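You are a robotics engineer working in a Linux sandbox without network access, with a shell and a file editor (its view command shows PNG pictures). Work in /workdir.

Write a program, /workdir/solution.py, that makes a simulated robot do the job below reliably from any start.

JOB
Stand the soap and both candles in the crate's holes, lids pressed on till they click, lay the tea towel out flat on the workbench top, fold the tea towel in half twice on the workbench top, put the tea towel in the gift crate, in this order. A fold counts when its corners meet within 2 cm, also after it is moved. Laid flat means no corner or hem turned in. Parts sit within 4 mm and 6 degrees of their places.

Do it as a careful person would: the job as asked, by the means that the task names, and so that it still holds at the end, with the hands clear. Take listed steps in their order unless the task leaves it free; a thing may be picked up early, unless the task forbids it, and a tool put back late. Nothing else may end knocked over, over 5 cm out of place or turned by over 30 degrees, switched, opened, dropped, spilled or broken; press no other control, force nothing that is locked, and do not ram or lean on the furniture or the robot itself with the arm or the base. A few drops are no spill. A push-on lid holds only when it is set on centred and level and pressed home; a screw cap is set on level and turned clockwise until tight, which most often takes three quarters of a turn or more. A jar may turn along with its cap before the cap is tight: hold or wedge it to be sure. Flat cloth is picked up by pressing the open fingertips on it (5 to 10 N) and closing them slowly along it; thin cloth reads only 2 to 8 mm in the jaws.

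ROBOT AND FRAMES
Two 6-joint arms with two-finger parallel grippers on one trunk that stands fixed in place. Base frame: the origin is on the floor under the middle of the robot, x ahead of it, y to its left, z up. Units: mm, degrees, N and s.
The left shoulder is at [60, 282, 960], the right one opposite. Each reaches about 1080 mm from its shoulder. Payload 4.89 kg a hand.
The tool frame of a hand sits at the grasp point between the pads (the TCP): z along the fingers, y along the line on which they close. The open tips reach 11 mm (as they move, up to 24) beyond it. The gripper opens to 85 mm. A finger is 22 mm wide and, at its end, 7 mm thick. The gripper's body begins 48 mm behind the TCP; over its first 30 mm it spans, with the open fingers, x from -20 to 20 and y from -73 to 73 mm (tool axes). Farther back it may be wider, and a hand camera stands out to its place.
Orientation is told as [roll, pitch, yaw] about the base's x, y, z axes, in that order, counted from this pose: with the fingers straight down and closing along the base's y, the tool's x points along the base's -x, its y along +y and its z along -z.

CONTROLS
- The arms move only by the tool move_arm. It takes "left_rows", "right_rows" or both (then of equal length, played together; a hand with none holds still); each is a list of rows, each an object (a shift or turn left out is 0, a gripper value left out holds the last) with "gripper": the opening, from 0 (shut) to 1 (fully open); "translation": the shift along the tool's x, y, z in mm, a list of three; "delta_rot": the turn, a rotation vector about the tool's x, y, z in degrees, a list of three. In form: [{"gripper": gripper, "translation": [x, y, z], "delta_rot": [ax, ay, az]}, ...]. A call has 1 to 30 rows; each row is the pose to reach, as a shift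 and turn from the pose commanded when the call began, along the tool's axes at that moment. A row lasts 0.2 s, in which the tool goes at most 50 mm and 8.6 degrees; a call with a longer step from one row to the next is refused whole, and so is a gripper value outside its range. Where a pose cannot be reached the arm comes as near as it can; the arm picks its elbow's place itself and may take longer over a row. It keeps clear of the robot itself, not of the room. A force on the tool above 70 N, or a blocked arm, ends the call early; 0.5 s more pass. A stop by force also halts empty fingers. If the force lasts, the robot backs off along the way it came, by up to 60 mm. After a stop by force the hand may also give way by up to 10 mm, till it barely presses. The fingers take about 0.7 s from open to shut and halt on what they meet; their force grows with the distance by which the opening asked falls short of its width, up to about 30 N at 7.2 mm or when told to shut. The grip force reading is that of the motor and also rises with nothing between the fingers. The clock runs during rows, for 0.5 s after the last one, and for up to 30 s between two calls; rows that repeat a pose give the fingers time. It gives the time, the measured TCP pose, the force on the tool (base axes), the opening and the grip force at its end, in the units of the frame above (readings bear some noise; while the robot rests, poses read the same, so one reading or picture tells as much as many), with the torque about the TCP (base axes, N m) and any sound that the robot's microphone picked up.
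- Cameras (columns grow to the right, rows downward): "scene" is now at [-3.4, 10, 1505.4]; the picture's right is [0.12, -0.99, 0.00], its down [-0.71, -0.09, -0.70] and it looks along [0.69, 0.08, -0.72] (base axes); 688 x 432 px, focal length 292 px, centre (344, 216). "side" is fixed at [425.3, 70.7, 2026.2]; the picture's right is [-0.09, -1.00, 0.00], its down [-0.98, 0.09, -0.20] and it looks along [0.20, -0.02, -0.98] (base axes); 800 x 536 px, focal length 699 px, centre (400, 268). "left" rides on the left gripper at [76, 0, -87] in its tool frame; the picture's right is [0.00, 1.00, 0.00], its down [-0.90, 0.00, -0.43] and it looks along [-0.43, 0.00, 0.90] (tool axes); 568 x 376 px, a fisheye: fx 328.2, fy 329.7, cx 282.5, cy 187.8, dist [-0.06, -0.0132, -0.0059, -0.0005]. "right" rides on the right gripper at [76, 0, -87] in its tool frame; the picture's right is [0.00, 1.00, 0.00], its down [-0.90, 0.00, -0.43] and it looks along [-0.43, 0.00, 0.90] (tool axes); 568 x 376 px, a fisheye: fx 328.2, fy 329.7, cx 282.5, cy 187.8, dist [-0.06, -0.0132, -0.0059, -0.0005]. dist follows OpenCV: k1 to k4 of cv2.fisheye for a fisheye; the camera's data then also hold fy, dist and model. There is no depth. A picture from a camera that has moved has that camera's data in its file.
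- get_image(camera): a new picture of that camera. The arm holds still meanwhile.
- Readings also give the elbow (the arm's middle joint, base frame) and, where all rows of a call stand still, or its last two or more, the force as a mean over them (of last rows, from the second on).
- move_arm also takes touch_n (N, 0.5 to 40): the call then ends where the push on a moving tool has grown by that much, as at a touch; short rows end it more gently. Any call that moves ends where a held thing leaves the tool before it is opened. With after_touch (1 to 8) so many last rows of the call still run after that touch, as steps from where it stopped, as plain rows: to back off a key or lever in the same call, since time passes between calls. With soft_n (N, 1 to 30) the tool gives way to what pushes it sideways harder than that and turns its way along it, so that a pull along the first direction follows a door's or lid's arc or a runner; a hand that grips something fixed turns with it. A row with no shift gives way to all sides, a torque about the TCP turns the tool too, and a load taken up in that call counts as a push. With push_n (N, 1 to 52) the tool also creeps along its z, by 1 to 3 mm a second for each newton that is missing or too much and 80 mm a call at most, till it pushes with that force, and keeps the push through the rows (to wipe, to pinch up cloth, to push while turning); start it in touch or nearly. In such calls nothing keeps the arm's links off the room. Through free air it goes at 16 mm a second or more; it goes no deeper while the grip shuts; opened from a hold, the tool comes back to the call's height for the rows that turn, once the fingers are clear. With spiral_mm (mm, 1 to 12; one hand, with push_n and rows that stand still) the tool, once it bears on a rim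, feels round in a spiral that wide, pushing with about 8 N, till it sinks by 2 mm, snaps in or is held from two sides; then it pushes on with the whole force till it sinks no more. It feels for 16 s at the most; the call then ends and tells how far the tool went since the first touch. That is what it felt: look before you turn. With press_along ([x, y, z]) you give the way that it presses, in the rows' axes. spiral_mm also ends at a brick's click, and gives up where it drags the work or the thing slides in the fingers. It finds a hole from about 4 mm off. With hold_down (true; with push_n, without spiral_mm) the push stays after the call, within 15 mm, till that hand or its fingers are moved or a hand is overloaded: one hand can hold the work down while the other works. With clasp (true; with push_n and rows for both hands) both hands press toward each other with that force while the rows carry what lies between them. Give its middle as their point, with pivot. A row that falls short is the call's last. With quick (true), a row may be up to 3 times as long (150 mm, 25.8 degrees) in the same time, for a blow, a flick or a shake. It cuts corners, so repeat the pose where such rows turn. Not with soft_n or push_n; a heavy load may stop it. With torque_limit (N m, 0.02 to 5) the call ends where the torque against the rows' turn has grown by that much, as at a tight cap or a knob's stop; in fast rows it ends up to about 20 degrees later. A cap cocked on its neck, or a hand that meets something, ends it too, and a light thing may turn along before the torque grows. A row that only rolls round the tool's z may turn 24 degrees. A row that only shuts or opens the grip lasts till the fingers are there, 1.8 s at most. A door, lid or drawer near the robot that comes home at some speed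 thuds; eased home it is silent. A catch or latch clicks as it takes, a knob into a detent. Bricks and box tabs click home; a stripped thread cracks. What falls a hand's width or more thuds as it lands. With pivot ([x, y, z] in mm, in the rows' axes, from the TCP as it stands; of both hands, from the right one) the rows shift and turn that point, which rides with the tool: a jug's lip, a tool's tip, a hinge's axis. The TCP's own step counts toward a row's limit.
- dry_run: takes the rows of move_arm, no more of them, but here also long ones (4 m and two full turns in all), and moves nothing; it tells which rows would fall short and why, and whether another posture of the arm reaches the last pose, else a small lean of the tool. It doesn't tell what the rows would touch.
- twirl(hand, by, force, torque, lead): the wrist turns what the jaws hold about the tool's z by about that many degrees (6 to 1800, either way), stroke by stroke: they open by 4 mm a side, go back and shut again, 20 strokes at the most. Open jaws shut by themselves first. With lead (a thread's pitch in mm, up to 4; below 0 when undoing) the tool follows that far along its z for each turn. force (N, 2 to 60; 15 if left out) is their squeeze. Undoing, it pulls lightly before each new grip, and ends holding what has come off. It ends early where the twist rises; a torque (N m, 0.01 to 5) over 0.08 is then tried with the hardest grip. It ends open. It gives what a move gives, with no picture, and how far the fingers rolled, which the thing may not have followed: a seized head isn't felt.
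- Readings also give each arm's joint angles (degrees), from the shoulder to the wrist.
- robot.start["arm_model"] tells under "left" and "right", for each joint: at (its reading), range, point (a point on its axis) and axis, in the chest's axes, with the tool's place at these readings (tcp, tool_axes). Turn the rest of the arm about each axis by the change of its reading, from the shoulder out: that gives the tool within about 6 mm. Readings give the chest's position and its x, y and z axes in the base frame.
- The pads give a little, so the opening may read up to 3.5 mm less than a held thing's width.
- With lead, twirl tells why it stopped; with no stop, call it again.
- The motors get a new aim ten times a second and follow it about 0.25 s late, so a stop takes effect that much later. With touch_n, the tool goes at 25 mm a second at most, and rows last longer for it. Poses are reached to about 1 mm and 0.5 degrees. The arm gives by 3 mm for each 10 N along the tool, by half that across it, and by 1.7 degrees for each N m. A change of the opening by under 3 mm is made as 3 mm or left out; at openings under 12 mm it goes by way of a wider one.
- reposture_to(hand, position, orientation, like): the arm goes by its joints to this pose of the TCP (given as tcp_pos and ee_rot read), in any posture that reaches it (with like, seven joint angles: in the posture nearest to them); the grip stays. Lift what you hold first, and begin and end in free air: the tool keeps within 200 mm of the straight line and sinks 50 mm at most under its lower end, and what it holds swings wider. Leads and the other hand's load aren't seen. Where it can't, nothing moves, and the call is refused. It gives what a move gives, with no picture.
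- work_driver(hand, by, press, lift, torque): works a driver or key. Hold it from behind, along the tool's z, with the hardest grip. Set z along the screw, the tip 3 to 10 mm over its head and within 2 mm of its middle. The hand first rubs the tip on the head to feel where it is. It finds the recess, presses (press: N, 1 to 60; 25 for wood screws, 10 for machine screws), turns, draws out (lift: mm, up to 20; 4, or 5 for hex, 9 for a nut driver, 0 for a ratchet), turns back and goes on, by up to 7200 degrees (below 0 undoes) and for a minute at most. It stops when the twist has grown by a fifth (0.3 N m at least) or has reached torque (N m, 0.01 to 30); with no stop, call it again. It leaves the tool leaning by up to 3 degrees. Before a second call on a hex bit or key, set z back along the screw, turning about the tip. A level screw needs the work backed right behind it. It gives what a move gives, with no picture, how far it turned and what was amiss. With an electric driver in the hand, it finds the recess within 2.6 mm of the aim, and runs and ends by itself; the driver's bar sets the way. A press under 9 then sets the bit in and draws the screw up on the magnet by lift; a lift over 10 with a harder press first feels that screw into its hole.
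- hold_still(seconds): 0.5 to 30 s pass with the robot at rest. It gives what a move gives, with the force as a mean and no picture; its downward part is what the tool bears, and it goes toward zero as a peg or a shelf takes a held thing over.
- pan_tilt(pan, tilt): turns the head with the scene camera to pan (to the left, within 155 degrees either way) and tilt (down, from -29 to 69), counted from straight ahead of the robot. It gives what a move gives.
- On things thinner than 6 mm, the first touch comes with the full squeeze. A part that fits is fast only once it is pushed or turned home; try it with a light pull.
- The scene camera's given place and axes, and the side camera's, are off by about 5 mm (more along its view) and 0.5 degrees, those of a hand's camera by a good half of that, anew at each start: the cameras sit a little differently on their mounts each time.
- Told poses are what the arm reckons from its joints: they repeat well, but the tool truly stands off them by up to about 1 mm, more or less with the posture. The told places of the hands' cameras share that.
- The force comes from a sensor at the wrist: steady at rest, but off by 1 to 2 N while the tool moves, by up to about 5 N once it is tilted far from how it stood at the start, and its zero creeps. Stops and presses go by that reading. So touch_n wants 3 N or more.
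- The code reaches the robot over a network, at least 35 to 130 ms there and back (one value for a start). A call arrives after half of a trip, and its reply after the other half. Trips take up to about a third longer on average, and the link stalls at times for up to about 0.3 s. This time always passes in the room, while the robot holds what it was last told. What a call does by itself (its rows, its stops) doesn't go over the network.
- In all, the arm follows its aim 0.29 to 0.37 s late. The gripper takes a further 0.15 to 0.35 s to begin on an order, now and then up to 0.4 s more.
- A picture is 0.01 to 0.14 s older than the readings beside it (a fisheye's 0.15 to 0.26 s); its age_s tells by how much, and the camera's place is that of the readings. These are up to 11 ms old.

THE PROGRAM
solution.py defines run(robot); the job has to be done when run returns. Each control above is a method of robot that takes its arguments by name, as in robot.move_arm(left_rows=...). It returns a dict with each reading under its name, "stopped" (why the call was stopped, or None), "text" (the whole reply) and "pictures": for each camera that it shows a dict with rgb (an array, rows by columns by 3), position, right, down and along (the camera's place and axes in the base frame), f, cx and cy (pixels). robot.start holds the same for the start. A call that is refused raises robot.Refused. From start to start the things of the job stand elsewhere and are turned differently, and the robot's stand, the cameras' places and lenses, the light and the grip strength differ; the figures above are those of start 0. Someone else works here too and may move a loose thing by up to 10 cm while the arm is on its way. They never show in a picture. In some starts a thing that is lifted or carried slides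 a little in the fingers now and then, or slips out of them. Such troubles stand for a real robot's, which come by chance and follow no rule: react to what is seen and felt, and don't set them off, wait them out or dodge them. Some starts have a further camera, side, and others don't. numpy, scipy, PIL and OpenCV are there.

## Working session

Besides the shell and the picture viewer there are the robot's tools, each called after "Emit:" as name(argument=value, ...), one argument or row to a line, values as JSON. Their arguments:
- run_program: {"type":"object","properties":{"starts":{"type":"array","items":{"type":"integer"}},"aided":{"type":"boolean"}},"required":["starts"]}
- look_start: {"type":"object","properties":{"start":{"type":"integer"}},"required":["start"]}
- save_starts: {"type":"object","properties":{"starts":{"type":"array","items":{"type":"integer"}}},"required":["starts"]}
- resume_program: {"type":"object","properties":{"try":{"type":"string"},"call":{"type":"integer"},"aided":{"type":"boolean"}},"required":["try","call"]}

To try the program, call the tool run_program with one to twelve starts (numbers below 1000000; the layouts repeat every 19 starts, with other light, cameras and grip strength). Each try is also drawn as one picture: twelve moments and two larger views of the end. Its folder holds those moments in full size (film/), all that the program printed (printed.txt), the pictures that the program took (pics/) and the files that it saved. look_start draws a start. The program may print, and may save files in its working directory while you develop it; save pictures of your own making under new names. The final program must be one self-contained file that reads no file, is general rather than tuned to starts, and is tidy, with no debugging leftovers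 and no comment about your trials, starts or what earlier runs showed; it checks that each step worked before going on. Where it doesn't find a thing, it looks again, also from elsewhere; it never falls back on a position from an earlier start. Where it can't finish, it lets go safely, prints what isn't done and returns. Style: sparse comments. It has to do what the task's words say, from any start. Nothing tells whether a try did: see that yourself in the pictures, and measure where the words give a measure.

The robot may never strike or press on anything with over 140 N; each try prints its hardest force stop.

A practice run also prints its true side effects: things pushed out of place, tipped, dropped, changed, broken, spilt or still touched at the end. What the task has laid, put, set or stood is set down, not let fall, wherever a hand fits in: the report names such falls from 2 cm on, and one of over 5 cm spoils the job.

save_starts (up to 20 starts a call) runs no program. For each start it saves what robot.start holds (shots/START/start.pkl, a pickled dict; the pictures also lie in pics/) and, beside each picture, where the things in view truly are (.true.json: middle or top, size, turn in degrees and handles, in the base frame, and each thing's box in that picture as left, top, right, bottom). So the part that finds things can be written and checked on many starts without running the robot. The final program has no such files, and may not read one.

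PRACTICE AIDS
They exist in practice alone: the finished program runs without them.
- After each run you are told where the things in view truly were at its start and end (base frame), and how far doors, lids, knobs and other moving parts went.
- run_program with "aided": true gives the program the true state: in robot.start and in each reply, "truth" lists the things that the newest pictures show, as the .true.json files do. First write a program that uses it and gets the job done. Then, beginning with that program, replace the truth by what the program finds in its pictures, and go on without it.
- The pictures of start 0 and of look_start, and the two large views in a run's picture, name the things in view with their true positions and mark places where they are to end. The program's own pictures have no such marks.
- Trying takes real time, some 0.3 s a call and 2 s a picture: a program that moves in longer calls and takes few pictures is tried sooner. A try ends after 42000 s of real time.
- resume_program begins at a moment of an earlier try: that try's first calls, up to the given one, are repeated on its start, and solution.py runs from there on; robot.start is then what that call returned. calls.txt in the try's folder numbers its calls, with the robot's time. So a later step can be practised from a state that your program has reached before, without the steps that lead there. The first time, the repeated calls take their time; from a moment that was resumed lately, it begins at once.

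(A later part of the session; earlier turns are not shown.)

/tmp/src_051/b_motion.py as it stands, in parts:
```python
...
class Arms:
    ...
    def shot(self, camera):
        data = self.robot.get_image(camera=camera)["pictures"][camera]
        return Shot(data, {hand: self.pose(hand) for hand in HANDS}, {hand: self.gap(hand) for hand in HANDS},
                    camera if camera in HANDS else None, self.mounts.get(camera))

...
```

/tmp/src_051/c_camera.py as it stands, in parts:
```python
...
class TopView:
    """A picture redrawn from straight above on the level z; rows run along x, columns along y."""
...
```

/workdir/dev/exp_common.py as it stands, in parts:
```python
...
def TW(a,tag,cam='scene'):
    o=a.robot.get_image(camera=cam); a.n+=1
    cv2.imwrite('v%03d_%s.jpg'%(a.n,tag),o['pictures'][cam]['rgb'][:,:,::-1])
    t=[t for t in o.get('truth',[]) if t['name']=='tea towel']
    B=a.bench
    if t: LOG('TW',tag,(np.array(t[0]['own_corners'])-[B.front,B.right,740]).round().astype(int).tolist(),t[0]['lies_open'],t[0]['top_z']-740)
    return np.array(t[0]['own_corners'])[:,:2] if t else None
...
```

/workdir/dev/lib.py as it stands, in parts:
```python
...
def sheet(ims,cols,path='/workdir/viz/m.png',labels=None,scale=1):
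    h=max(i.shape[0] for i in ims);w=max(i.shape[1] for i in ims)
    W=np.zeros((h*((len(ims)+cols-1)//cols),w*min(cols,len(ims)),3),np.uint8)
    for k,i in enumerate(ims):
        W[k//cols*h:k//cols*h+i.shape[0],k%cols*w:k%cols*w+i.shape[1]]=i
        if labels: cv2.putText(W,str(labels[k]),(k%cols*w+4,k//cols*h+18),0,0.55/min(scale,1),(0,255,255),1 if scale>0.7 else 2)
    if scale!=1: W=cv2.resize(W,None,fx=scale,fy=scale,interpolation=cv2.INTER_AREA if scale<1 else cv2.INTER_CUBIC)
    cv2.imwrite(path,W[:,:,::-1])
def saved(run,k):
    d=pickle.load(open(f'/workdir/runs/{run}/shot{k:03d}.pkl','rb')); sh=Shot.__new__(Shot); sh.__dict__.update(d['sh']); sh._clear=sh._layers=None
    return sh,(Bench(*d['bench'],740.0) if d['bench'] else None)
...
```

```bash
cd /workdir/runs/052_start22; python3 - <<'PY'
import cv2,numpy as np,glob
n=['v164_before','v167_midlay','v174_survey','v183_survey','v206_before','v225_survey']
im=[cv2.putText(cv2.resize(cv2.imread(x+'.jpg'),(660,420)),x,(5,20),0,0.7,(0,255,0),2) for x in n]
cv2.imwrite('/workdir/viz/m.png',np.vstack([np.hstack(im[i:i+3]) for i in range(0,6,3)]))
PY
cat > /workdir/dev/lays.py <<'EOF'
import sys,re,glob,ast,numpy as np,collections
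rows=[]
for d in sorted(glob.glob('/workdir/runs/%s_start*'%sys.argv[1])):
    L=open(d+'/log.txt').read().splitlines(); how='?'; span=0; out=[]; takes=[]
    for i,l in enumerate(L):
        w=l.split(' ',3)
        if ' TW trail' in l: how='D'
        elif w[2]=='apex': how='C'+w[3][0]
        elif ' TW survey' in l: how='E'
        elif w[2]=='span': span=float(w[3].split()[0])
        elif ' TW before' in l:
            c=np.array(ast.literal_eval(l[l.index('[['):l.index(']]')+2]),float)
            o=np.argsort(-c[:,2]); ym=c[:,1].mean()
            R=min(range(4),key=lambda k:c[k,1]-c[k,2]); Lf=max(range(4),key=lambda k:c[k,1]+c[k,2])
            kind={frozenset((0,1)):'L',frozenset((2,3)):'L',frozenset((0,2)):'d',frozenset((1,3)):'d'}.get(frozenset((R,Lf)),'s')
            op=any('draw back' in x for x in L[i:i+7])
            out.append('%s:%s%.0f(%.0f,%.0f)%s'%(how,kind,span,325-c[R,2],325-c[Lf,2],'+' if op else ''))
        elif w[2]=='line' and how!='F': out.append('FOLD'); how='F'
    print(d[-2:],' '.join(out))
EOF
python3 /workdir/dev/lays.py 052
```

```text
19 D:d472(-4,65) Cr:L450(16,73) Cr:d451(80,74) D:d464(79,53) Cl:L470(73,17) Cl:d445(64,33) Cr:L456(12,66) Cl:d389(10,166) D:L484(-9,66) Cl:L375(-1,15)+ Cl:L429(50,9)+ FOLD FOLD FOLD Cr:L454(21,6)
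20 Cr:L446(10,17)+ FOLD FOLD Cr:L454(11,50)+ FOLD FOLD Cl:L429(11,18)+ FOLD Cr:L437(13,17)+ FOLD FOLD Cr:L435(9,0)+ FOLD FOLD FOLD
21 D:d475(-5,134) Cr:L484(8,126) Cr:d457(55,140) Cl:L477(70,18) Cr:d388(152,13) D:d486(-23,-9) Cl:L406(-19,17) Cr:L428(25,-1)+ E:L445(26,16)+ E:L448(24,17)+ E:L448(24,16)+ Cr:L417(-12,79)+ E:L448(15,16)+ E:L457(21,15)+ E:L465(27,17)+ Cr:L431(15,29)+ E:L447(14,16)
22 D:d484(-11,59) Cl:L422(-2,18)+ E:L461(23,14)+ E:L460(22,15)+ E:L460(22,15)+ Cr:L445(13,27) Cr:d481(8,28) Cl:L448(3,14)+ FOLD FOLD Cr:L444(10,25)+ E:L458(24,15)+ Cr:L448(22,-2) Cl:L443(21,16)
23 Cl:L411(-20,18) Cl:d390(-19,149) Cl:L443(-3,17)+ FOLD Cr:L450(10,12) Cr:L442(20,16)+ E:L456(30,16)+ E:L479(31,24) Cl:d409(13,155) Cl:L462(33,-2) D:d467(90,25) Cl:L454(91,27) Cl:d465(87,23) D:L434(-2,64) Cl:d444(-3,55) Cr:d380(85,56) Cr:L443(16,18) Cl:d391(6,138)
24 D:d479(10,47) Cr:L476(11,89) D:d444(102,124) Cr:d449(-1,119) Cl:L435(-9,18) D:d448(8,29) Cl:L444(9,16) Cl:L436(0,15) Cr:L446(25,30)+ FOLD Cr:L435(12,-9) Cr:d370(135,-4)
25 Cl:L435(11,18) D:d486(12,17) Cl:L388(13,16) Cl:d460(12,-13) Cl:L447(20,-7)+ E:L460(20,17)+ E:L459(18,15)+ Cl:L460(20,16)+ E:L459(21,16)+ E:L460(20,15)+ Cr:L397(-15,7)+ Cr:L435(13,4)+ E:L461(20,16)+ E:L476(25,37)
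26 Cl:L432(-1,16)+ FOLD FOLD FOLD D:L466(97,30) Cl:d364(100,105) Cl:L476(79,16) D:d485(8,56) Cr:L444(16,66) Cl:d363(13,211) Cl:L376(6,17) Cr:d364(156,17) Cl:L446(11,16)+ E:L466(18,16)+ E:L468(23,17)+ E:L458(23,15)+ D:d433(-1,-2) Cr:L393(-3,0) Cr:d432(10,8)
27 D:d462(-19,167) Cl:d458(18,-7) D:d466(75,145) Cl:d365(65,149) Cl:L473(71,17) D:d461(-7,102) Cr:L448(2,123) Cl:d347(9,237) Cr:L426(7,16) Cl:L426(-1,14)+ E:L460(22,18)+ E:L459(23,18)+ FOLD Cl:L435(11,13)+ FOLD FOLD
28 D:d479(-24,4) Cl:L424(-12,15)+ FOLD FOLD FOLD D:L475(90,1) Cl:L477(88,25) Cl:L402(-21,17)+ E:L457(10,17)+ FOLD E:L460(7,4)+ FOLD E:L471(19,5)+ FOLD FOLD D:d486(110,32) Cr:L450(16,43)+ FOLD FOLD
29 Cr:L446(14,18)+ E:L461(22,19)+ FOLD FOLD FOLD D:d469(105,76) Cl:L478(99,14) D:d474(-43,2) Cr:L410(35,3)+ E:L433(23,17)+ D:L474(-2,6) Cl:L459(27,18)+ E:L461(21,16)+ E:L460(21,16)+ E:L461(22,16)+ D:d482(-2,69) Cr:L385(16,66) Cr:d392(32,72)
30 Cl:d488(95,17) Cl:L483(109,18) D:d461(16,18) Cr:L438(8,2) Cr:L380(-13,30) Cl:d468(-18,58) Cl:L386(78,33)
```

View /workdir/viz/m.png

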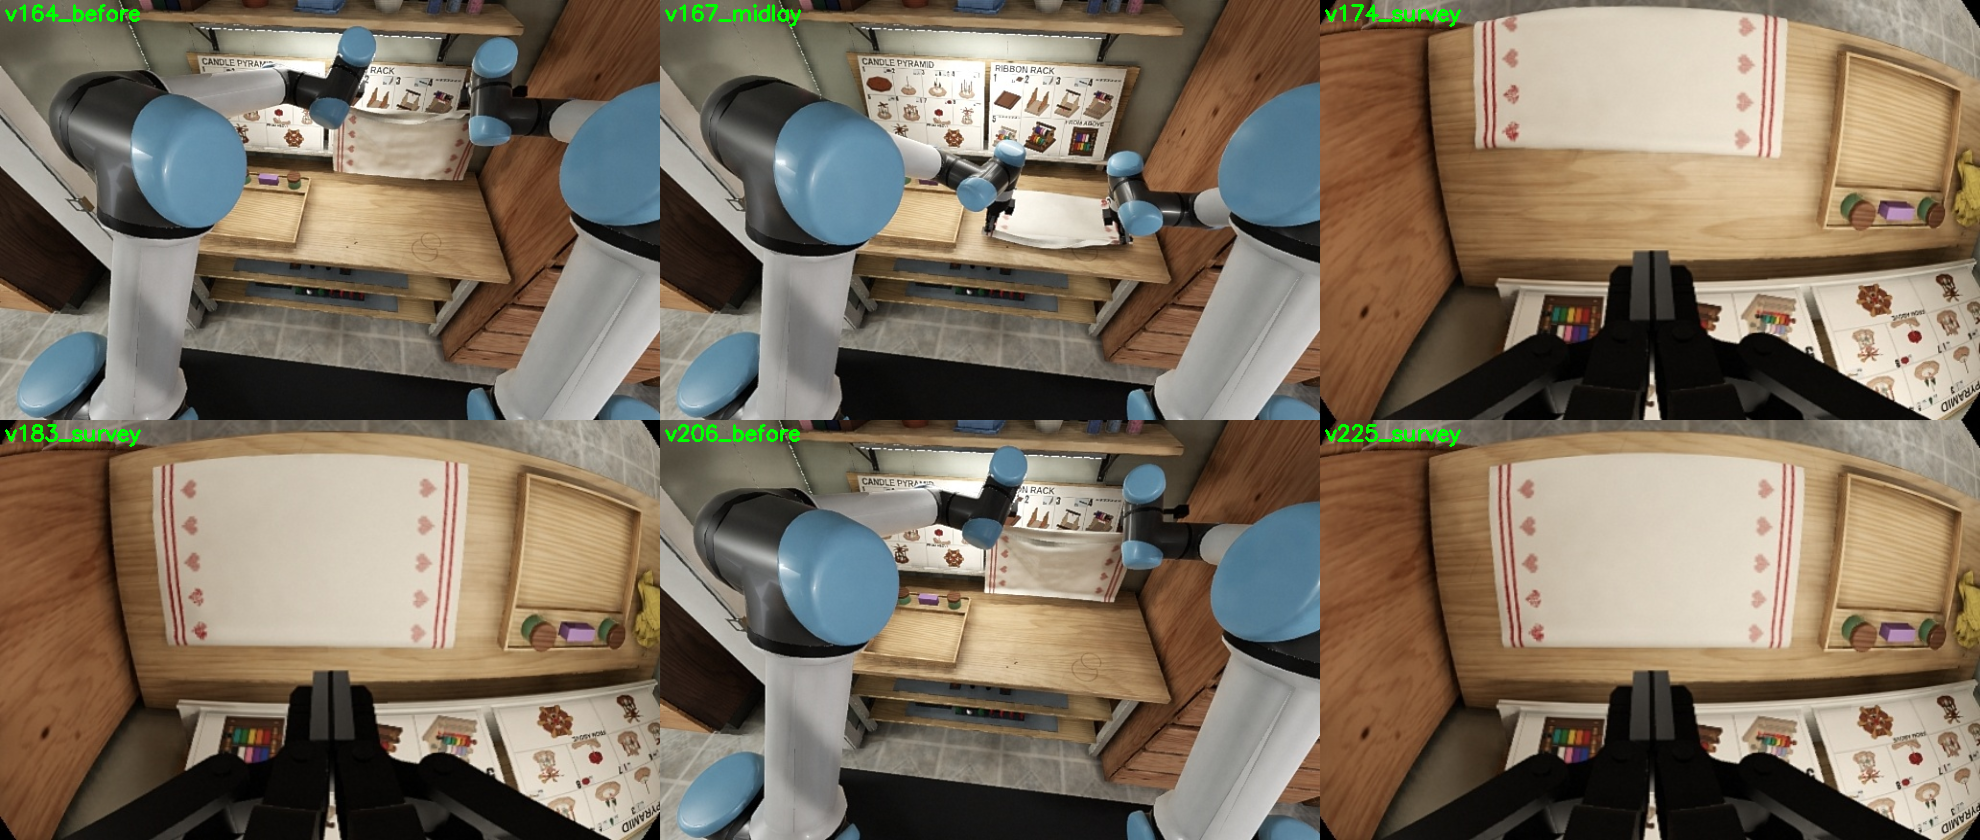

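```bash
cd /workdir; cat > dev/folds.py <<'EOF'
import sys,re,glob,ast,numpy as np,itertools
def cs(l): return np.array(ast.literal_eval(l[l.index('[['):l.index(']]')+2]),float)
for d in sorted(glob.glob('/workdir/runs/%s_start*'%sys.argv[1])):
    L=open(d+'/log.txt').read().splitlines(); on=False; last=None; fr=''
    for i,l in enumerate(L):
        w=l.split(' ',3)
        if ' TW survey' in l or ' TW packed' in l: last=l
        if w[2]=='frame':
            fr=re.sub(r'\.\d','',w[3][w[3].index(']')+2:]).replace(', ',',').replace('skew ','').replace('stray ','').replace('blunt ','')
            if on:
                c=cs(last); p=lambda a,b:(c[a]-c[b])[:2].astype(int).tolist()
                print('    ',last.split()[1],str([p(0,1),p(3,2),p(0,3)]).replace(' ',''),'top',last.split()[-1],fr)
        if w[2]=='line' and not on:
            on=True; c=cs(last); print(d[-2:],w[0],'flat',[int(np.linalg.norm(c[a,:2]-c[b,:2])) for a,b in((0,1),(1,2),(2,3),(3,0))],fr,w[3].replace(' ',''))
        if on and w[2] in('TROUBLE','edge'): print('      ',w[1],w[2],w[3][:60])
        if w[2]=='STATE': on=False
EOF
python3 dev/folds.py 052
```

```text
19 1634 flat [474, 319, 468, 324] [327,479,328,474] 3 3 4 180(0,180)(-20,20)(36,35,(-30,20))
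     c711 [[7,0],[7,1],[322,-2]] top 12.0 [334,240,327,238] 0 3 5
       c720 edge [-2.4, -1.3] 88.4 0.7
     c740 [[4,1],[6,2],[0,-7]] top 16.0 [169,239,164,241] 0 2 3
     c752 [[-5,-1],[-5,-2],[-1,7]] top 15.0 [164,240,166,240] 2 1 2
       c761 edge [-1.1, -1.2] 88.8 1.0
     c788 [[-160,135],[-9,-15],[23,15]] top 33.0 [153,244,146,222] 0 15 5
20 425 flat [468, 326, 474, 324] [326,478,327,474] 0 3 5 0(180,0)(10,-10)(36,35,(20,-10))
     c214 [[2,-4],[1,0],[-324,0]] top 10.0 [326,239,328,240] 2 3 5
       c223 edge [0.8, -0.5] 89.6 -1.6
     c243 [[6,-2],[1,-2],[27,14]] top 22.0 [179,244,159,240] 2 11 15
       c243 TROUBLE the towel does not lie as it should
20 782 flat [474, 324, 474, 327] [326,478,327,477] 3 3 5 1(180,0)(10,-10)(36,35,(20,-10))
     c364 [[-2,0],[-3,4],[327,0]] top 13.0 [329,238,328,242] 0 2 4
       c373 edge [0.7, 0.9] 90.3 -3.7
     c393 [[-2,0],[-6,10],[-3,4]] top 23.0 [163,253,177,242] 8 19 21
       c393 TROUBLE the towel does not lie as it should
20 1193 flat [474, 324, 470, 324] [327,479,327,475] 0 4 6 0(180,0)(10,-10)(36,35,(20,-10))
     c531 [[-1,4],[2,4],[323,-18]] top 17.0 [327,238,329,233] 0 3 7
       c531 TROUBLE the towel does not lie as it should
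20 1454 flat [474, 326, 466, 324] [326,477,327,473] 9 3 5 -1(180,0)(10,-10)(36,35,(20,-10))
     c641 [[-6,6],[-1,16],[321,-16]] top 17.0 [328,238,330,239] 1 2 4
       c650 edge [0.5, 2.3] 90.1 -0.9
     c670 [[-5,4],[-2,4],[-14,-12]] top 23.0 [164,245,164,247] 0 8 9
       c670 TROUBLE the towel does not lie as it should
20 1924 flat [470, 325, 474, 327] [325,479,326,470] 9 2 3 -1(180,0)(10,-10)(24,35,(20,-10))
     c828 [[-10,-2],[-9,2],[-326,-6]] top 15.0 [335,239,329,237] 0 3 4
       c837 edge [2.0, -3.1] 90.6 1.5
     c857 [[-11,-2],[-5,0],[0,10]] top 19.0 [174,245,163,241] 1 6 8
     c869 [[12,0],[4,0],[0,-10]] top 18.0 [163,239,173,244] 3 6 8
       c878 edge [0.5, 0.9] 88.2 -3.9
     c913 [[12,4],[7,-2],[0,-2]] top 20.0 [160,238,174,234] 8 6 7
22 1122 flat [470, 326, 476, 322] [327,481,324,477] 7 1 2 0(180,0)(10,-10)(36,35,(20,-10))
     c515 [[-2,0],[-6,0],[-324,-2]] top 11.0 [333,239,328,240] 0 4 3
       c524 edge [2.4, -2.7] 90.4 -0.8
     c544 [[16,0],[-4,0],[24,4]] top 24.0 [175,237,169,244] 5 9 11
       c544 TROUBLE the towel does not lie as it should
23 634 flat [472, 318, 470, 326] [324,483,327,474] 10 4 3 -178(0,180)(-10,10)(24,35,(-10,20))
     c313 [[14,0],[8,6],[326,-2]] top 20.0 [337,242,331,240] 2 4 6
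       c313 TROUBLE the towel does not lie as it should
24 1754 flat [472, 318, 468, 320] [324,477,318,477] 12 6 7 179(0,180)(-10,10)(36,35,(-10,20))
     c763 [[16,-4],[18,-6],[321,4]] top 18.0 [343,234,324,241] 0 9 11
       c763 TROUBLE the towel does not lie as it should
26 424 flat [476, 324, 471, 327] [328,481,330,475] 6 2 3 1(180,0)(10,0)(36,35,(20,0))
     c214 [[2,0],[0,-2],[328,1]] top 6.0 [331,239,330,240] 4 2 2
       c223 edge [-0.3, -2.9] 89.0 -1.9
     c244 [[2,1],[8,-4],[-3,0]] top 15.0 [169,238,166,244] 0 2 3
     c256 [[-3,-1],[-8,4],[3,1]] top 15.0 [166,241,168,240] 2 1 2
       c265 edge [-0.6, -1.1] 88.6 2.9
       c273 TROUBLE the towel is not where it was
     c277 [[-2,-1],[-4,4],[8,0]] top 15.0 [118,242,121,239] 1 1 13
       c277 TROUBLE the towel does not lie as it should
27 1588 flat [469, 326, 476, 324] [327,482,330,476] 4 3 4 -179(0,180)(-10,10)(36,35,(-10,20))
     c700 [[-6,-1],[-20,3],[-310,-6]] top 19.0 [333,240,330,241] 4 8 12
       c700 TROUBLE the towel does not lie as it should
27 1944 flat [474, 324, 470, 326] [327,482,328,478] 4 3 5 -179(0,180)(-10,10)(36,35,(-10,20))
     c853 [[14,-2],[12,-11],[324,-6]] top 12.0 [335,239,333,238] 4 6 8
       c862 edge [1.5, -5.2] 89.8 -0.1
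     c882 [[16,-1],[-8,-5],[-10,-24]] top 22.0 [170,255,164,246] 14 17 19
       c882 TROUBLE the towel does not lie as it should
28 437 flat [472, 322, 474, 326] [329,480,328,479] 1 3 4 0(180,0)(10,-10)(36,35,(20,-10))
     c215 [[20,-14],[2,-4],[328,2]] top 10.0 [331,240,329,240] 0 3 4
       c224 edge [1.5, -2.7] 90.3 -0.4
     c244 [[20,-16],[12,-2],[-10,-6]] top 19.0 [170,240,164,244] 0 5 6
     c256 [[-18,16],[-10,4],[10,4]] top 19.0 [165,242,173,240] 5 5 6
       c265 edge [-1.0, -0.8] 87.7 5.4
       c273 TROUBLE the towel is not where it was
     c277 [[-14,16],[-8,2],[12,4]] top 19.0 [106,245,112,238] 4 1 2
       c277 TROUBLE the towel does not lie as it should
28 1363 flat [470, 322, 476, 324] [328,481,328,478] 5 3 4 179(0,180)(-10,10)(36,35,(-10,20))
       c594 TROUBLE stopped in row 4 (left hand): the held thing left the tool; 
     c604 [[4,434],[6,404],[-324,26]] top 40.0 [324,422,320,447] 12 30 8
       c604 TROUBLE the towel does not lie as it should
28 1555 flat [474, 324, 472, 328] [327,481,330,479] 1 2 3 0(180,0)(10,-10)(36,35,(20,-10))
       c687 TROUBLE stopped in row 5 (right hand): the held thing left the tool;
     c697 [[26,394],[24,420],[326,-28]] top 34.0 [324,410,329,431] 5 47 5
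       c697 TROUBLE the towel does not lie as it should
28 1760 flat [468, 324, 476, 326] [328,481,329,476] 0 2 4 0(180,0)(10,-10)(36,35,(20,-10))
     c789 [[-4,4],[-4,0],[-326,4]] top 15.0 [327,239,332,241] 4 6 5
       c798 edge [3.6, -2.2] 90.4 -1.9
     c818 [[-10,2],[-4,2],[6,12]] top 23.0 [170,243,161,244] 9 9 11
       c818 TROUBLE the towel does not lie as it should
28 2133 flat [476, 322, 472, 324] [327,483,329,478] 0 4 4 1(180,0)(10,-10)(36,35,(20,-10))
     c949 [[10,4],[8,-2],[326,6]] top 11.0 [333,238,328,235] 1 5 5
       c958 edge [3.8, -7.4] 90.5 3.2
     c978 [[4,0],[22,2],[-14,-20]] top 22.0 [168,252,163,243] 9 12 16
       c978 TROUBLE the towel does not lie as it should
       c984 TROUBLE the time is up
29 480 flat [469, 326, 473, 322] [329,480,329,476] 0 5 7 0(180,0)(10,0)(36,35,(20,0))
     c239 [[-2,-2],[-6,-2],[-322,-1]] top 11.0 [331,240,328,241] 2 4 4
       c248 edge [1.3, -1.8] 90.1 -0.4
     c269 [[14,4],[-2,2],[-50,6]] top 42.0 [160,237,162,243] 3 3 3
     c281 [[-14,-2],[2,-3],[50,-7]] top 38.0 [165,238,160,235] 4 3 4
       c290 edge [-0.9, -3.0] 89.9 8.4
       c298 TROUBLE the towel is not where it was
     c302 [[-12,-2],[0,-3],[46,-2]] top 22.0 [107,244,104,234] 4 2 4
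       c302 TROUBLE the towel does not lie as it should
```

```bash
cd /workdir; cat > dev/seg.py <<'EOF'
import sys,re
# seg.py run c0 c1 [pattern]
L=open('/workdir/runs/%s/log.txt'%sys.argv[1]).read().splitlines()
for l in L:
    n=int(l.split()[1][1:])
    if int(sys.argv[2])<=n<=int(sys.argv[3]) and (len(sys.argv)<5 or re.search(sys.argv[4],l)): print(re.sub(r'\.0\b','',l).replace(', ',',')[:150])
EOF
for x in "20 222 243" "22 523 544" "27 861 882" "28 957 978" "29 247 269" "26 222 244"; do set -- $x; echo "== $1"; python3 dev/seg.py 052_start$1 $2 $3 'TW|^\S+ \S+ \[|line' | cut -d' ' -f2-; done
cat > dev/pm.py <<'EOF'
import sys,glob,cv2,numpy as np,re
# pm.py cols width run:c,c ...
cols,w=int(sys.argv[1]),int(sys.argv[2]); ims=[]
for a in sys.argv[3:]:
    r,ks=a.split(':')
    for k in ks.split(','):
        f=sorted(glob.glob('/workdir/runs/%s/v*.jpg'%r),key=lambda x:abs(int(re.findall(r'/v(\d+)_',x)[0])-int(k)))[0]
        ims.append(cv2.putText(cv2.resize(cv2.imread(f),(w,w*2//3),interpolation=cv2.INTER_AREA),r[-2:]+' '+f.split('/')[-1][1:-4],(5,20),0,0.6,(0,255,0),2))
while len(ims)%cols: ims.append(ims[0]*0)
cv2.imwrite('/workdir/viz/m.png',np.vstack([np.hstack(ims[i:i+cols]) for i in range(0,len(ims),cols)]))
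EOF
python3 dev/pm.py 5 400 052_start20:231,233,235,237,243 052_start22:532,534,536,538,544 052_start27:870,872,874,876,882 052_start29:256,258,260,262,269
```

```text
== 20
c223 TW survey [[-31,256,-6],[-32,260,-11],[291,254,1],[291,252,3]] 0.5 8
c223 line 90 (0,0) (0,0) (0,-10,(0,0))
c231 TW stood [[12,262,42],[1,262,34],[291,254,1],[291,252,3]] 0.5 42
c233 TW pinch [[16,260,45],[4,262,33],[279,246,1],[280,244,3]] 0.5 46
c235 TW hung [[125,256,155],[122,260,137],[281,246,1],[282,246,3]] 0.3 155
c235 [2.8,12.4]
c237 TW down [[255,258,47],[253,260,29],[284,244,1],[285,242,3]] 0.2 47
c243 TW survey [[312,256,1],[306,258,5],[284,244,1],[285,242,3]] 0.3 22
== 22
c524 TW survey [[-28,256,-1],[-22,258,-10],[302,258,1],[296,256,2]] 0.5 11
c524 line 90 (0,0) (0,0) (0,-10,(0,0))
c532 TW stood [[12,266,40],[2,266,35],[302,258,1],[296,256,2]] 0.5 41
c534 TW pinch [[12,264,40],[8,266,33],[288,262,1],[282,260,2]] 0.4 42
c536 TW hung [[130,266,150],[130,268,141],[288,262,1],[282,260,2]] 0.3 154
c536 [2.8,2.8]
c538 TW down [[266,268,42],[266,270,33],[288,262,1],[284,260,4]] 0.2 44
c544 TW survey [[310,264,1],[294,264,9],[290,260,1],[286,260,2]] 0.3 24
== 27
c862 TW survey [[300,262,5],[286,263,11],[-36,276,-8],[-26,265,-1]] 0.5 12
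c862 line 90 (0,0) (0,0) (0,-10,(0,0))
c870 TW stood [[292,254,5],[274,255,10],[8,285,37],[12,274,34]] 0.5 37
c872 TW pinch [[290,257,5],[272,257,10],[10,287,36],[8,276,34]] 0.5 36
c874 TW hung [[290,257,5],[272,257,10],[130,289,148],[130,277,144]] 0.3 148
c874 [2.7,2.4]
c876 TW down [[290,256,1],[274,257,8],[266,291,39],[268,279,35]] 0.2 39
c882 TW survey [[292,255,4],[276,256,9],[310,284,7],[302,279,5]] 0.3 22
== 28
c958 TW survey [[304,260,1],[296,256,1],[-24,258,-12],[-22,258,0]] 0.5 9
c958 line 90 (0,0) (0,0) (0,-10,(0,0))
c966 TW stood [[304,260,1],[296,256,1],[2,264,36],[2,264,39]] 0.5 40
c968 TW pinch [[296,254,2],[292,254,1],[10,264,34],[12,266,40]] 0.5 40
c970 TW hung [[296,254,2],[292,254,1],[132,272,145],[132,274,152]] 0.3 152
c970 [2.9,2.9]
c972 TW down [[314,256,2],[310,254,1],[268,276,35],[266,276,42]] 0.2 42
c978 TW survey [[314,256,2],[310,256,1],[306,274,15],[328,276,6]] 0.3 22
== 29
c248 TW survey [[-32,256,-3],[-28,258,-6],[296,258,6],[290,256,4]] 0.5 10
c248 line 90 (0,0) (0,10) (0,-10,(0,10))
c257 TW stood [[10,278,38],[4,274,34],[296,258,6],[290,256,4]] 0.5 44
c259 TW pinch [[12,275,38],[10,273,32],[292,256,4],[288,257,5]] 0.5 42
c261 TW hung [[128,276,148],[128,273,140],[292,256,4],[288,257,5]] 0.3 152
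c261 [2.4,2.4]
c263 TW down [[262,278,41],[262,276,34],[300,259,10],[298,262,11]] 0.2 43
c269 TW survey [[254,267,21],[240,263,12],[306,259,6],[304,261,7]] 0.3 42
== 26
c223 TW survey [[294,296,2],[292,295,1],[-28,304,-11],[-32,301,-5]] 0.5 6
c223 line 90 (0,0) (0,10) (0,-10,(0,10))
c232 TW stood [[294,296,2],[292,295,1],[4,312,36],[8,309,39]] 0.5 39
c234 TW pinch [[294,297,2],[292,296,1],[9,311,33],[12,308,37]] 0.5 37
c236 TW hung [[294,297,2],[292,296,1],[126,308,142],[126,305,148]] 0.3 148
c236 [2.3,2.3]
c238 TW down [[298,298,2],[296,297,1],[259,308,33],[259,305,38]] 0.2 38
c244 TW survey [[298,298,2],[296,297,1],[293,302,7],[301,298,4]] 0.3 15
```

View /workdir/viz/m.png

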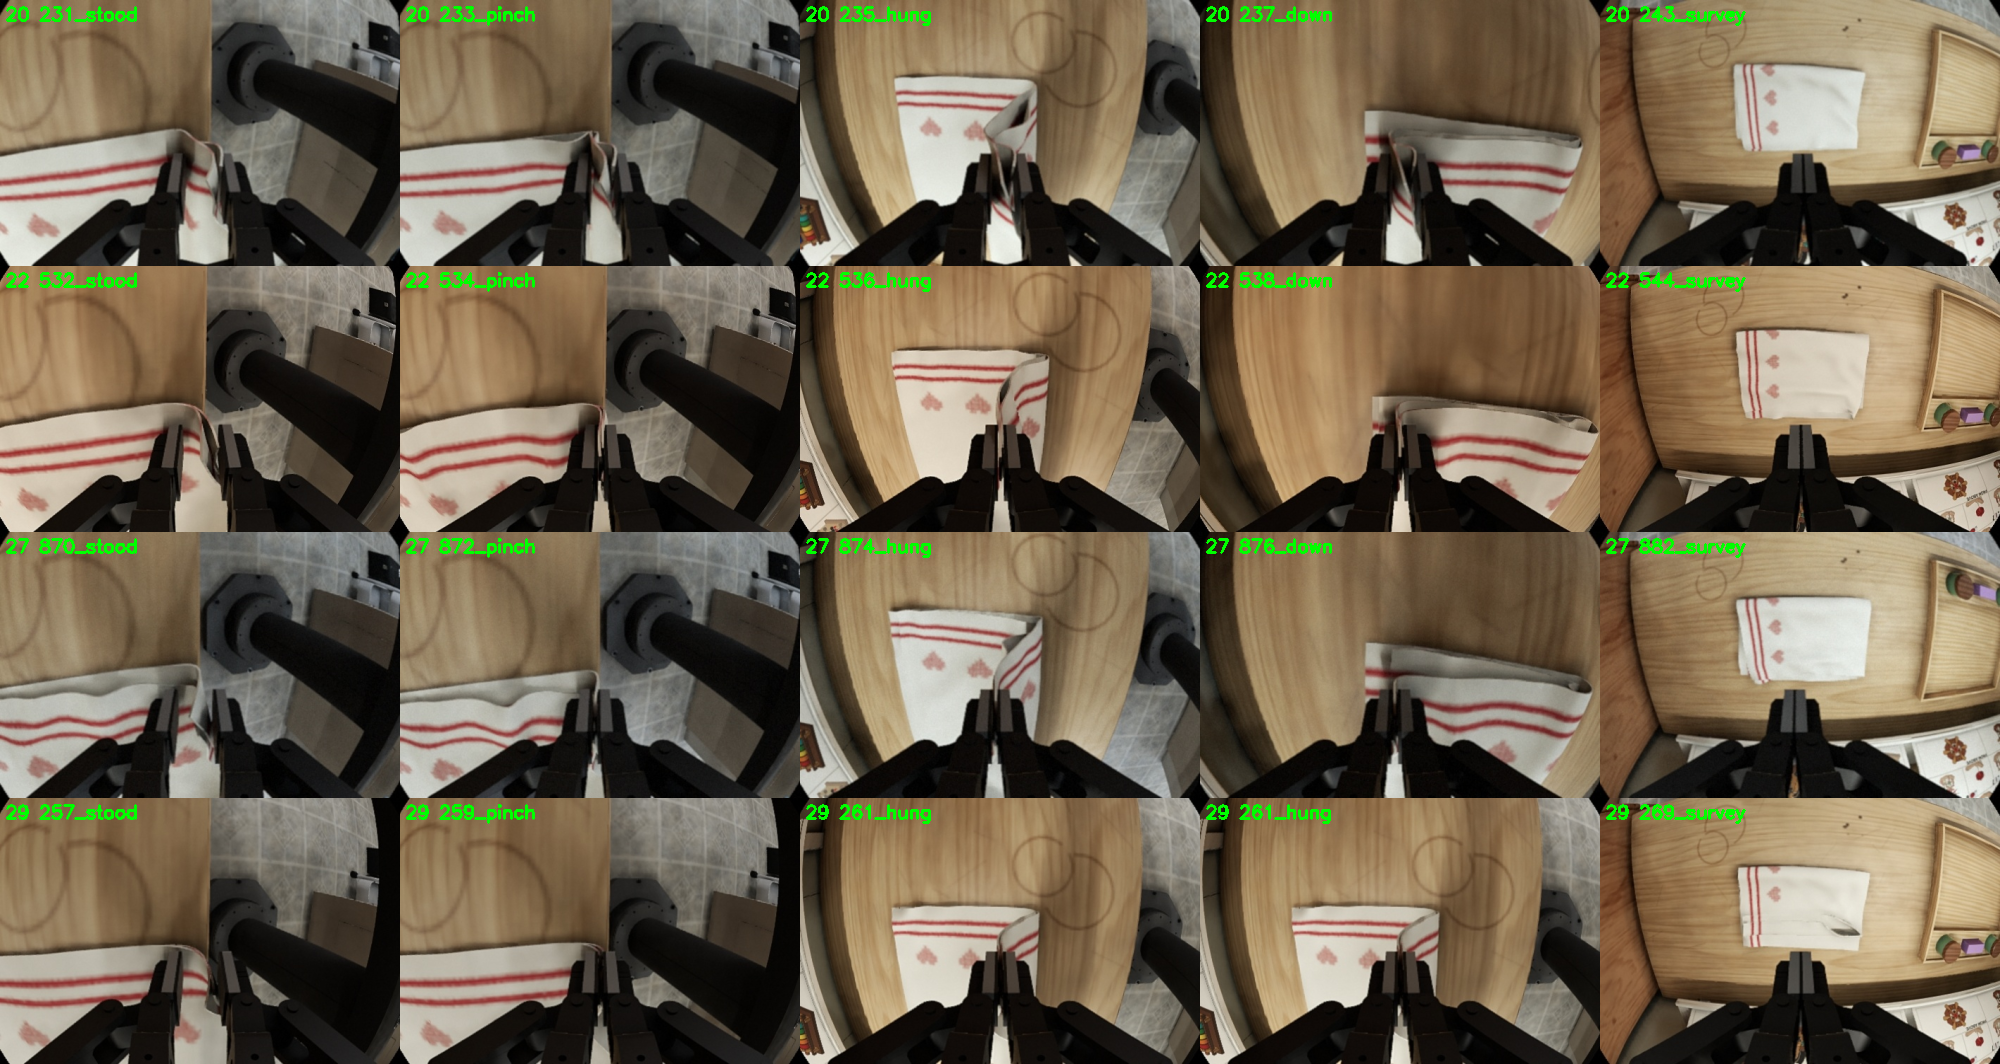

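```bash
cd /workdir; cat > dev/hangs.py <<'EOF'
import sys,re,glob,ast,numpy as np
def cs(l): return np.array(ast.literal_eval(l[l.index('[['):l.index(']]')+2]),float)
for d in sorted(glob.glob('/workdir/runs/%s_start*'%sys.argv[1])):
    L=open(d+'/log.txt').read().splitlines(); out=[]
    for i,l in enumerate(L):
        if ' TW hang' in l:
            c=cs(l); g=np.array([175,330,570]); e=L[i+1].split(' ',3)[3]
            ez=ast.literal_eval(e)[2] if e!='None' and L[i+1].split()[2]=='end' else -1
            k=np.argmin(c[:,2]); s='%s g%.0f low%.0f/%.0f'%(l.split()[1],np.linalg.norm(c-g,axis=1).min(),c[k,2],ez)
            for m in L[i+2:i+9]:
                if ' TW trail' in m: t=cs(m)
                if m.split()[2]=='take':
                    p=ast.literal_eval(m[m.index('['):m.index(']')+1]); s+=' %s%.0f%s'%(m.split()[3][0].upper(),np.linalg.norm(t[k,:2]-p),'t' if 'True' in m else ''); break
            out.append(s)
    print(d[-2:],' | '.join(out))
EOF
python3 dev/hangs.py 052; cat > dev/hem.py <<'EOF'
import sys,re,glob,ast,numpy as np
def cs(l): return np.array(ast.literal_eval(l[l.index('[['):l.index(']]')+2]),float)
for d in sorted(glob.glob('/workdir/runs/%s_start*'%sys.argv[1])):
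    L=open(d+'/log.txt').read().splitlines(); out=[]
    for i,l in enumerate(L):
        if ' TW before' in l and any('draw back' in x for x in L[i:i+7]):
            c=cs(l); o=np.argsort(c[:,2])[:2]; o=o[np.argsort(c[o,1])]
            f=[j for j in range(i,min(i+16,len(L))) if L[j].split()[2]=='frame']
            if not f: continue
            e=cs([x for x in L[:f[0]] if ' TW survey' in x][-1]); m=cs(L[i+1])
            out.append('%s z%d,%d m%d,%d>%s'%(l.split()[1],*c[o,2],*m[o,0],','.join('%d'%np.linalg.norm(e[k,:2]-e[3-k,:2]) for k in o)))
    print(d[-2:],' | '.join(out))
EOF
python3 dev/hem.py 052
```

```text
19 c114 g35 low52/64 L43t | c216 g80 low91/90 L70t | c319 g15 low138/148 R14t | c340 g31 low58/56 L22t | c437 g13 low30/6 L124t | c538 g27 low124/124 R37t | c559 g34 low94/60 L2t | c596 g69 low208/192 R18t | c617 g50 low60/34 L0t | c818 g20 low441/282 R185 | c839 g97 low348/292 R71 | c860 g26 low390/284 R59 | c906 g170 low347/292 R10 | c927 g18 low367/322 R8t | c947 g28 low38/42 L54t
20 c123 g48 low56/98 L1t | c270 g23 low37/18 L31t | c417 g238 low316/320 R68t | c440 g25 low65/64 L2t | c556 g28 low43/6 L1t | c693 g111 low398/284 R150t | c714 g167 low376/286 R58t | c735 g82 low81/26 L44t
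21 c117 g25 low44/60 L59t | c217 g60 low55/34 L2t | c312 g48 low72/46 L4 | c423 g35 low186/164 R24 | c444 g40 low51/46 L1t | c651 g22 low33/54 L84t | c864 g21 low34/28 L9t
22 c115 g33 low67/90 L64t | c327 g22 low32/28 L18t | c425 g23 low45/26 L1t | c567 g114 low419/296 R196 | c588 g201 low344/328 R98t | c609 g97 low420/324 R118t | c641 g52 low39/6 L2t | c790 g141 low210/208 R142t | c811 g25 low26/24 L1t | c900 g32 low56/6 L3t
23 c125 g36 low62/50 L34t | c221 g13 low36/8 L3t | c337 g181 low221/220 R15t | c358 g29 low37/28 L34t | c452 g23 low32/6 L1t | c682 g102 low104/90 L11t | c783 g27 low75/80 L158t | c899 g4 low69/10 L2t
24 c120 g34 low124/134 R53t | c145 g23 low62/120 R34 | c166 g44 low86/58 L105t | c262 g110 low99/80 L197t | c361 g41 low122/138 R25t | c386 g16 low86/28 L1t | c472 g9 low102/70 L53 | c569 g13 low98/92 L5t | c662 g48 low80/60 L13t | c789 g20 low285/222 | c880 g171 low227/228 R9t | c916 g37 low387/284 R239 | c937 g170 low239/236 R41 | c958 g37 low66/72 L3t
25 c125 g26 low157/166 R129t | c148 g30 low63/40 L2t | c240 g19 low96/52 L7t | c341 g19 low42/6 L56 | c554 g16 low55/6 L14t | c770 g26 low40/6 L5t | c853 g21 low52/60 L3t
26 c113 g35 low45/66 L65t | c303 g116 low81/58 L74t | c406 g26 low70/60 L46t | c507 g43 low155/160 R6t | c541 g116 low124/116 R8 | c562 g46 low152/104 L5t | c660 g25 low68/46 L28 | c877 g23 low36/68 L6t
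27 c117 g34 low95/106 L1t | c214 g19 low72/56 L119t | c319 g20 low55/62 L5 | c420 g35 low57/54 L58t | c505 g15 low39/50 L7 | c724 g187 low213/214 R3t | c747 g20 low30/36 L1t | c905 g104 low470/336 R13t | c926 g186 low208/210 R62t | c947 g29 low34/40 L7t
28 c117 g38 low51/84 L46t | c301 g113 low78/58 L63t | c402 g118 low77/52 L71t | c436 g20 low265/266 R10 | c457 g39 low54/44 L4t | c841 g112 low65/48 L7t
29 c100 g10 low63/46 L2t | c326 g117 low95/58 L69t | c422 g56 low152/98 L8t | c571 g23 low37/32 L93t | c658 g23 low51/68 L13t | c853 g24 low37/36 L59t
30 c128 g120 low102/58 L59t | c250 g54 low108/94 L20t | c302 g15 low43/66 L2t | c390 g57 low118/130 R30t | c413 g41 low93/42 L1t | c509 g27 low37/6 L5t | c549 g92 low106/100 L4t
19 c507 z73,62 m318,284>268,305 | c662 z50,57 m313,306>324,319
20 c165 z51,49 m287,300>324,326 | c315 z53,84 m300,280>324,327 | c482 z52,49 m285,304>324,324 | c601 z63,51 m303,309>324,326 | c779 z58,45 m296,309>325,327
21 c488 z64,112 m298,226>322,296 | c539 z58,72 m300,276>322,296 | c579 z57,71 m306,274>318,296 | c619 z56,71 m308,276>320,298 | c692 z62,138 m274,218>322,306 | c743 z54,69 m292,296>292,290 | c794 z48,71 m290,294>288,290 | c834 z53,71 m302,294>290,288 | c908 z59,101 m298,226>320,302
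22 c164 z68,51 m278,282>296,296 | c206 z51,57 m306,284>294,292 | c257 z45,56 m308,288>292,292 | c297 z50,56 m308,284>292,292 | c466 z78,52 m272,310>322,326 | c685 z52,55 m282,302>260,326 | c727 z44,53 m286,290>268,292
23 c264 z55,54 m326,296>318,326 | c496 z78,63 m260,304>292,322 | c549 z56,54 m302,304>294,292
24 c705 z69,71 m301,296>320,318
25 c385 z51,63 m290,297>296,307 | c427 z57,54 m276,300>295,305 | c524 z57,56 m282,302>294,306 | c597 z57,57 m278,316>293,306 | c639 z51,54 m274,301>292,307 | c736 z55,55 m282,300>293,306 | c812 z75,145 m282,192>314,238 | c895 z61,56 m287,304>294,310 | c935 z54,55 m294,311>294,308
26 c156 z54,51 m260,284>327,324 | c703 z62,62 m281,284>325,306 | c752 z51,67 m301,297>293,290 | c801 z44,73 m295,290>292,289 | c843 z51,74 m295,282>289,289
27 c549 z73,61 m290,248>304,324 | c600 z64,54 m312,252>308,324 | c651 z62,53 m310,250>324,326 | c795 z85,56 m280,308>324,326
28 c166 z61,55 m286,316>326,322 | c498 z114,52 m302,302>295,326 | c556 z76,49 m298,306>322,324 | c649 z41,47 m304,298>324,328 | c740 z40,44 m312,306>324,326 | c890 z65,137 m316,220>324,322
29 c141 z59,55 m290,312>322,326 | c190 z49,54 m320,316>322,326 | c481 z58,61 m266,284>285,322 | c539 z66,52 m246,312>288,324 | c701 z50,61 m280,298>264,290 | c741 z50,57 m286,298>260,288 | c781 z49,58 m282,300>260,290 | c821 z45,58 m286,300>260,288
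30 
```

```bash
cd /workdir; python3 dev/seg.py 052_start19 104 135; cat dev/tv2.py; ls runs/052_start19/*.pkl | sed -n 14,30p | xargs -n1 basename | tr '\n' ' '
```

```text
205 c105 take right [37.4,103.4] True True [-0.9,-1.6]
212 c108 pinched right 42 0 20 2.4
227 c114 TW hang [[155,367,325],[243,309,52],[137,384,137],[183,297,578]] 0.1 598
227 c114 end [243,330,64]
242 c118 TW trail [[152,141,147],[230,300,1],[60,209,2],[178,106,399]] 0.2 420
251 c122 take left [262.3,328.5] True False [-0.5,-3.5]
262 c125 pinched left 42 0 30 6
274 c128 span 466.1 True [[-0,-3,-1],[0,3,1]] [2.4,2.4]
280 c131 span 472.5 True [[0,-4,-0],[1,4,1]] [2.4,2.4]
290 c135 TW before [[339,205,99],[362,611,260],[363,504,171],[356,76,329]] 0.2 341
from lib import *
# tv2.py cols scale run:k,k  -> top views with a 50 mm grid (x -50..350 up, y from y0)
ims=[];L=[]
y0=int(os.environ.get('Y0',170)); y1=int(os.environ.get('Y1',530)); x1=int(os.environ.get('X1',350))
for a in sys.argv[3:]:
    run,ks=a.split(':')
    for k in ks.split(','):
        sh,B=saved(run,int(k))
        v=TopView(sh,(B.front-50,B.right+y0),(B.front+x1,B.right+y1),741,0.5)
        im=v.rgb.clip(0,255).astype(np.uint8).copy(); im[~v.seen]//=2
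        for x in range(0,x1,50): im[(x+50)*2,::6]=(0,0,255)
        for y in range(-(-y0//50)*50,y1,50): im[::6,(y-y0)*2]=(0,0,255)
        ims.append(np.ascontiguousarray(im[::-1,::-1])); L.append(run[4:]+' '+k)
sheet(ims,int(sys.argv[1]),labels=L,scale=float(sys.argv[2]))
shot042.pkl shot046.pkl shot051.pkl shot053.pkl shot057.pkl shot066.pkl shot068.pkl shot072.pkl shot082.pkl shot084.pkl shot087.pkl shot089.pkl shot091.pkl shot099.pkl shot1002.pkl shot1004.pkl shot102.pkl 
```

```bash
cd /workdir/dev; cat > ends.py <<'EOF'
from lib import *
import ast,re
LOG=lambda *a:0
def cs(l): return np.array(ast.literal_eval(l[l.index('[['):l.index(']]')+2]),float)
ims=[];lab=[]
for a in sys.argv[2:]:
    s,ks=a.split(':'); run=sys.argv[1]+'_start'+s
    L=open('/workdir/runs/%s/log.txt'%run).read().splitlines()
    have=sorted(int(re.findall(r'shot(\d+)',f)[0]) for f in glob.glob('/workdir/runs/%s/shot*.pkl'%run))
    for k in map(int,ks.split(',')):
        i=next(i for i,l in enumerate(L) if int(l.split()[1][1:])>=k and (' TW trail' in l or ' TW laid' in l))
        t=cs(L[i]); n=int(L[i].split()[1][1:]); m=next(m for m in L[i:] if m.split()[2]=='take'); p=np.array(ast.literal_eval(m[m.index('['):m.index(']')+1]))
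        sh,B=saved(run,min(h for h in have if h>n)); o=np.array([B.front,B.right])
        v=TopView(sh,o+p-[110,170],o+p+[110,70],741,0.6); im=v.rgb.clip(0,255).astype(np.uint8).copy()
        f=lambda q:tuple(int(round(u)) for u in ((np.array(q[:2])+o-v.low)/v.step)[::-1])
        cv2.drawMarker(im,f(p),(0,0,255),0,12,2)
        for c in t:
            if c[2]<40: cv2.circle(im,f(c),6,(0,200,0),2)
        ims.append(np.ascontiguousarray(im[::-1,::-1])); lab.append('%s c%d'%(s,k))
sheet(ims,5,labels=lab)
EOF
python3 ends.py 052 19:114,216,437 21:117,651 22:115 23:125,783 24:166 25:341 26:113,406 27:214,420 29:571
```

```text
(no output)
```

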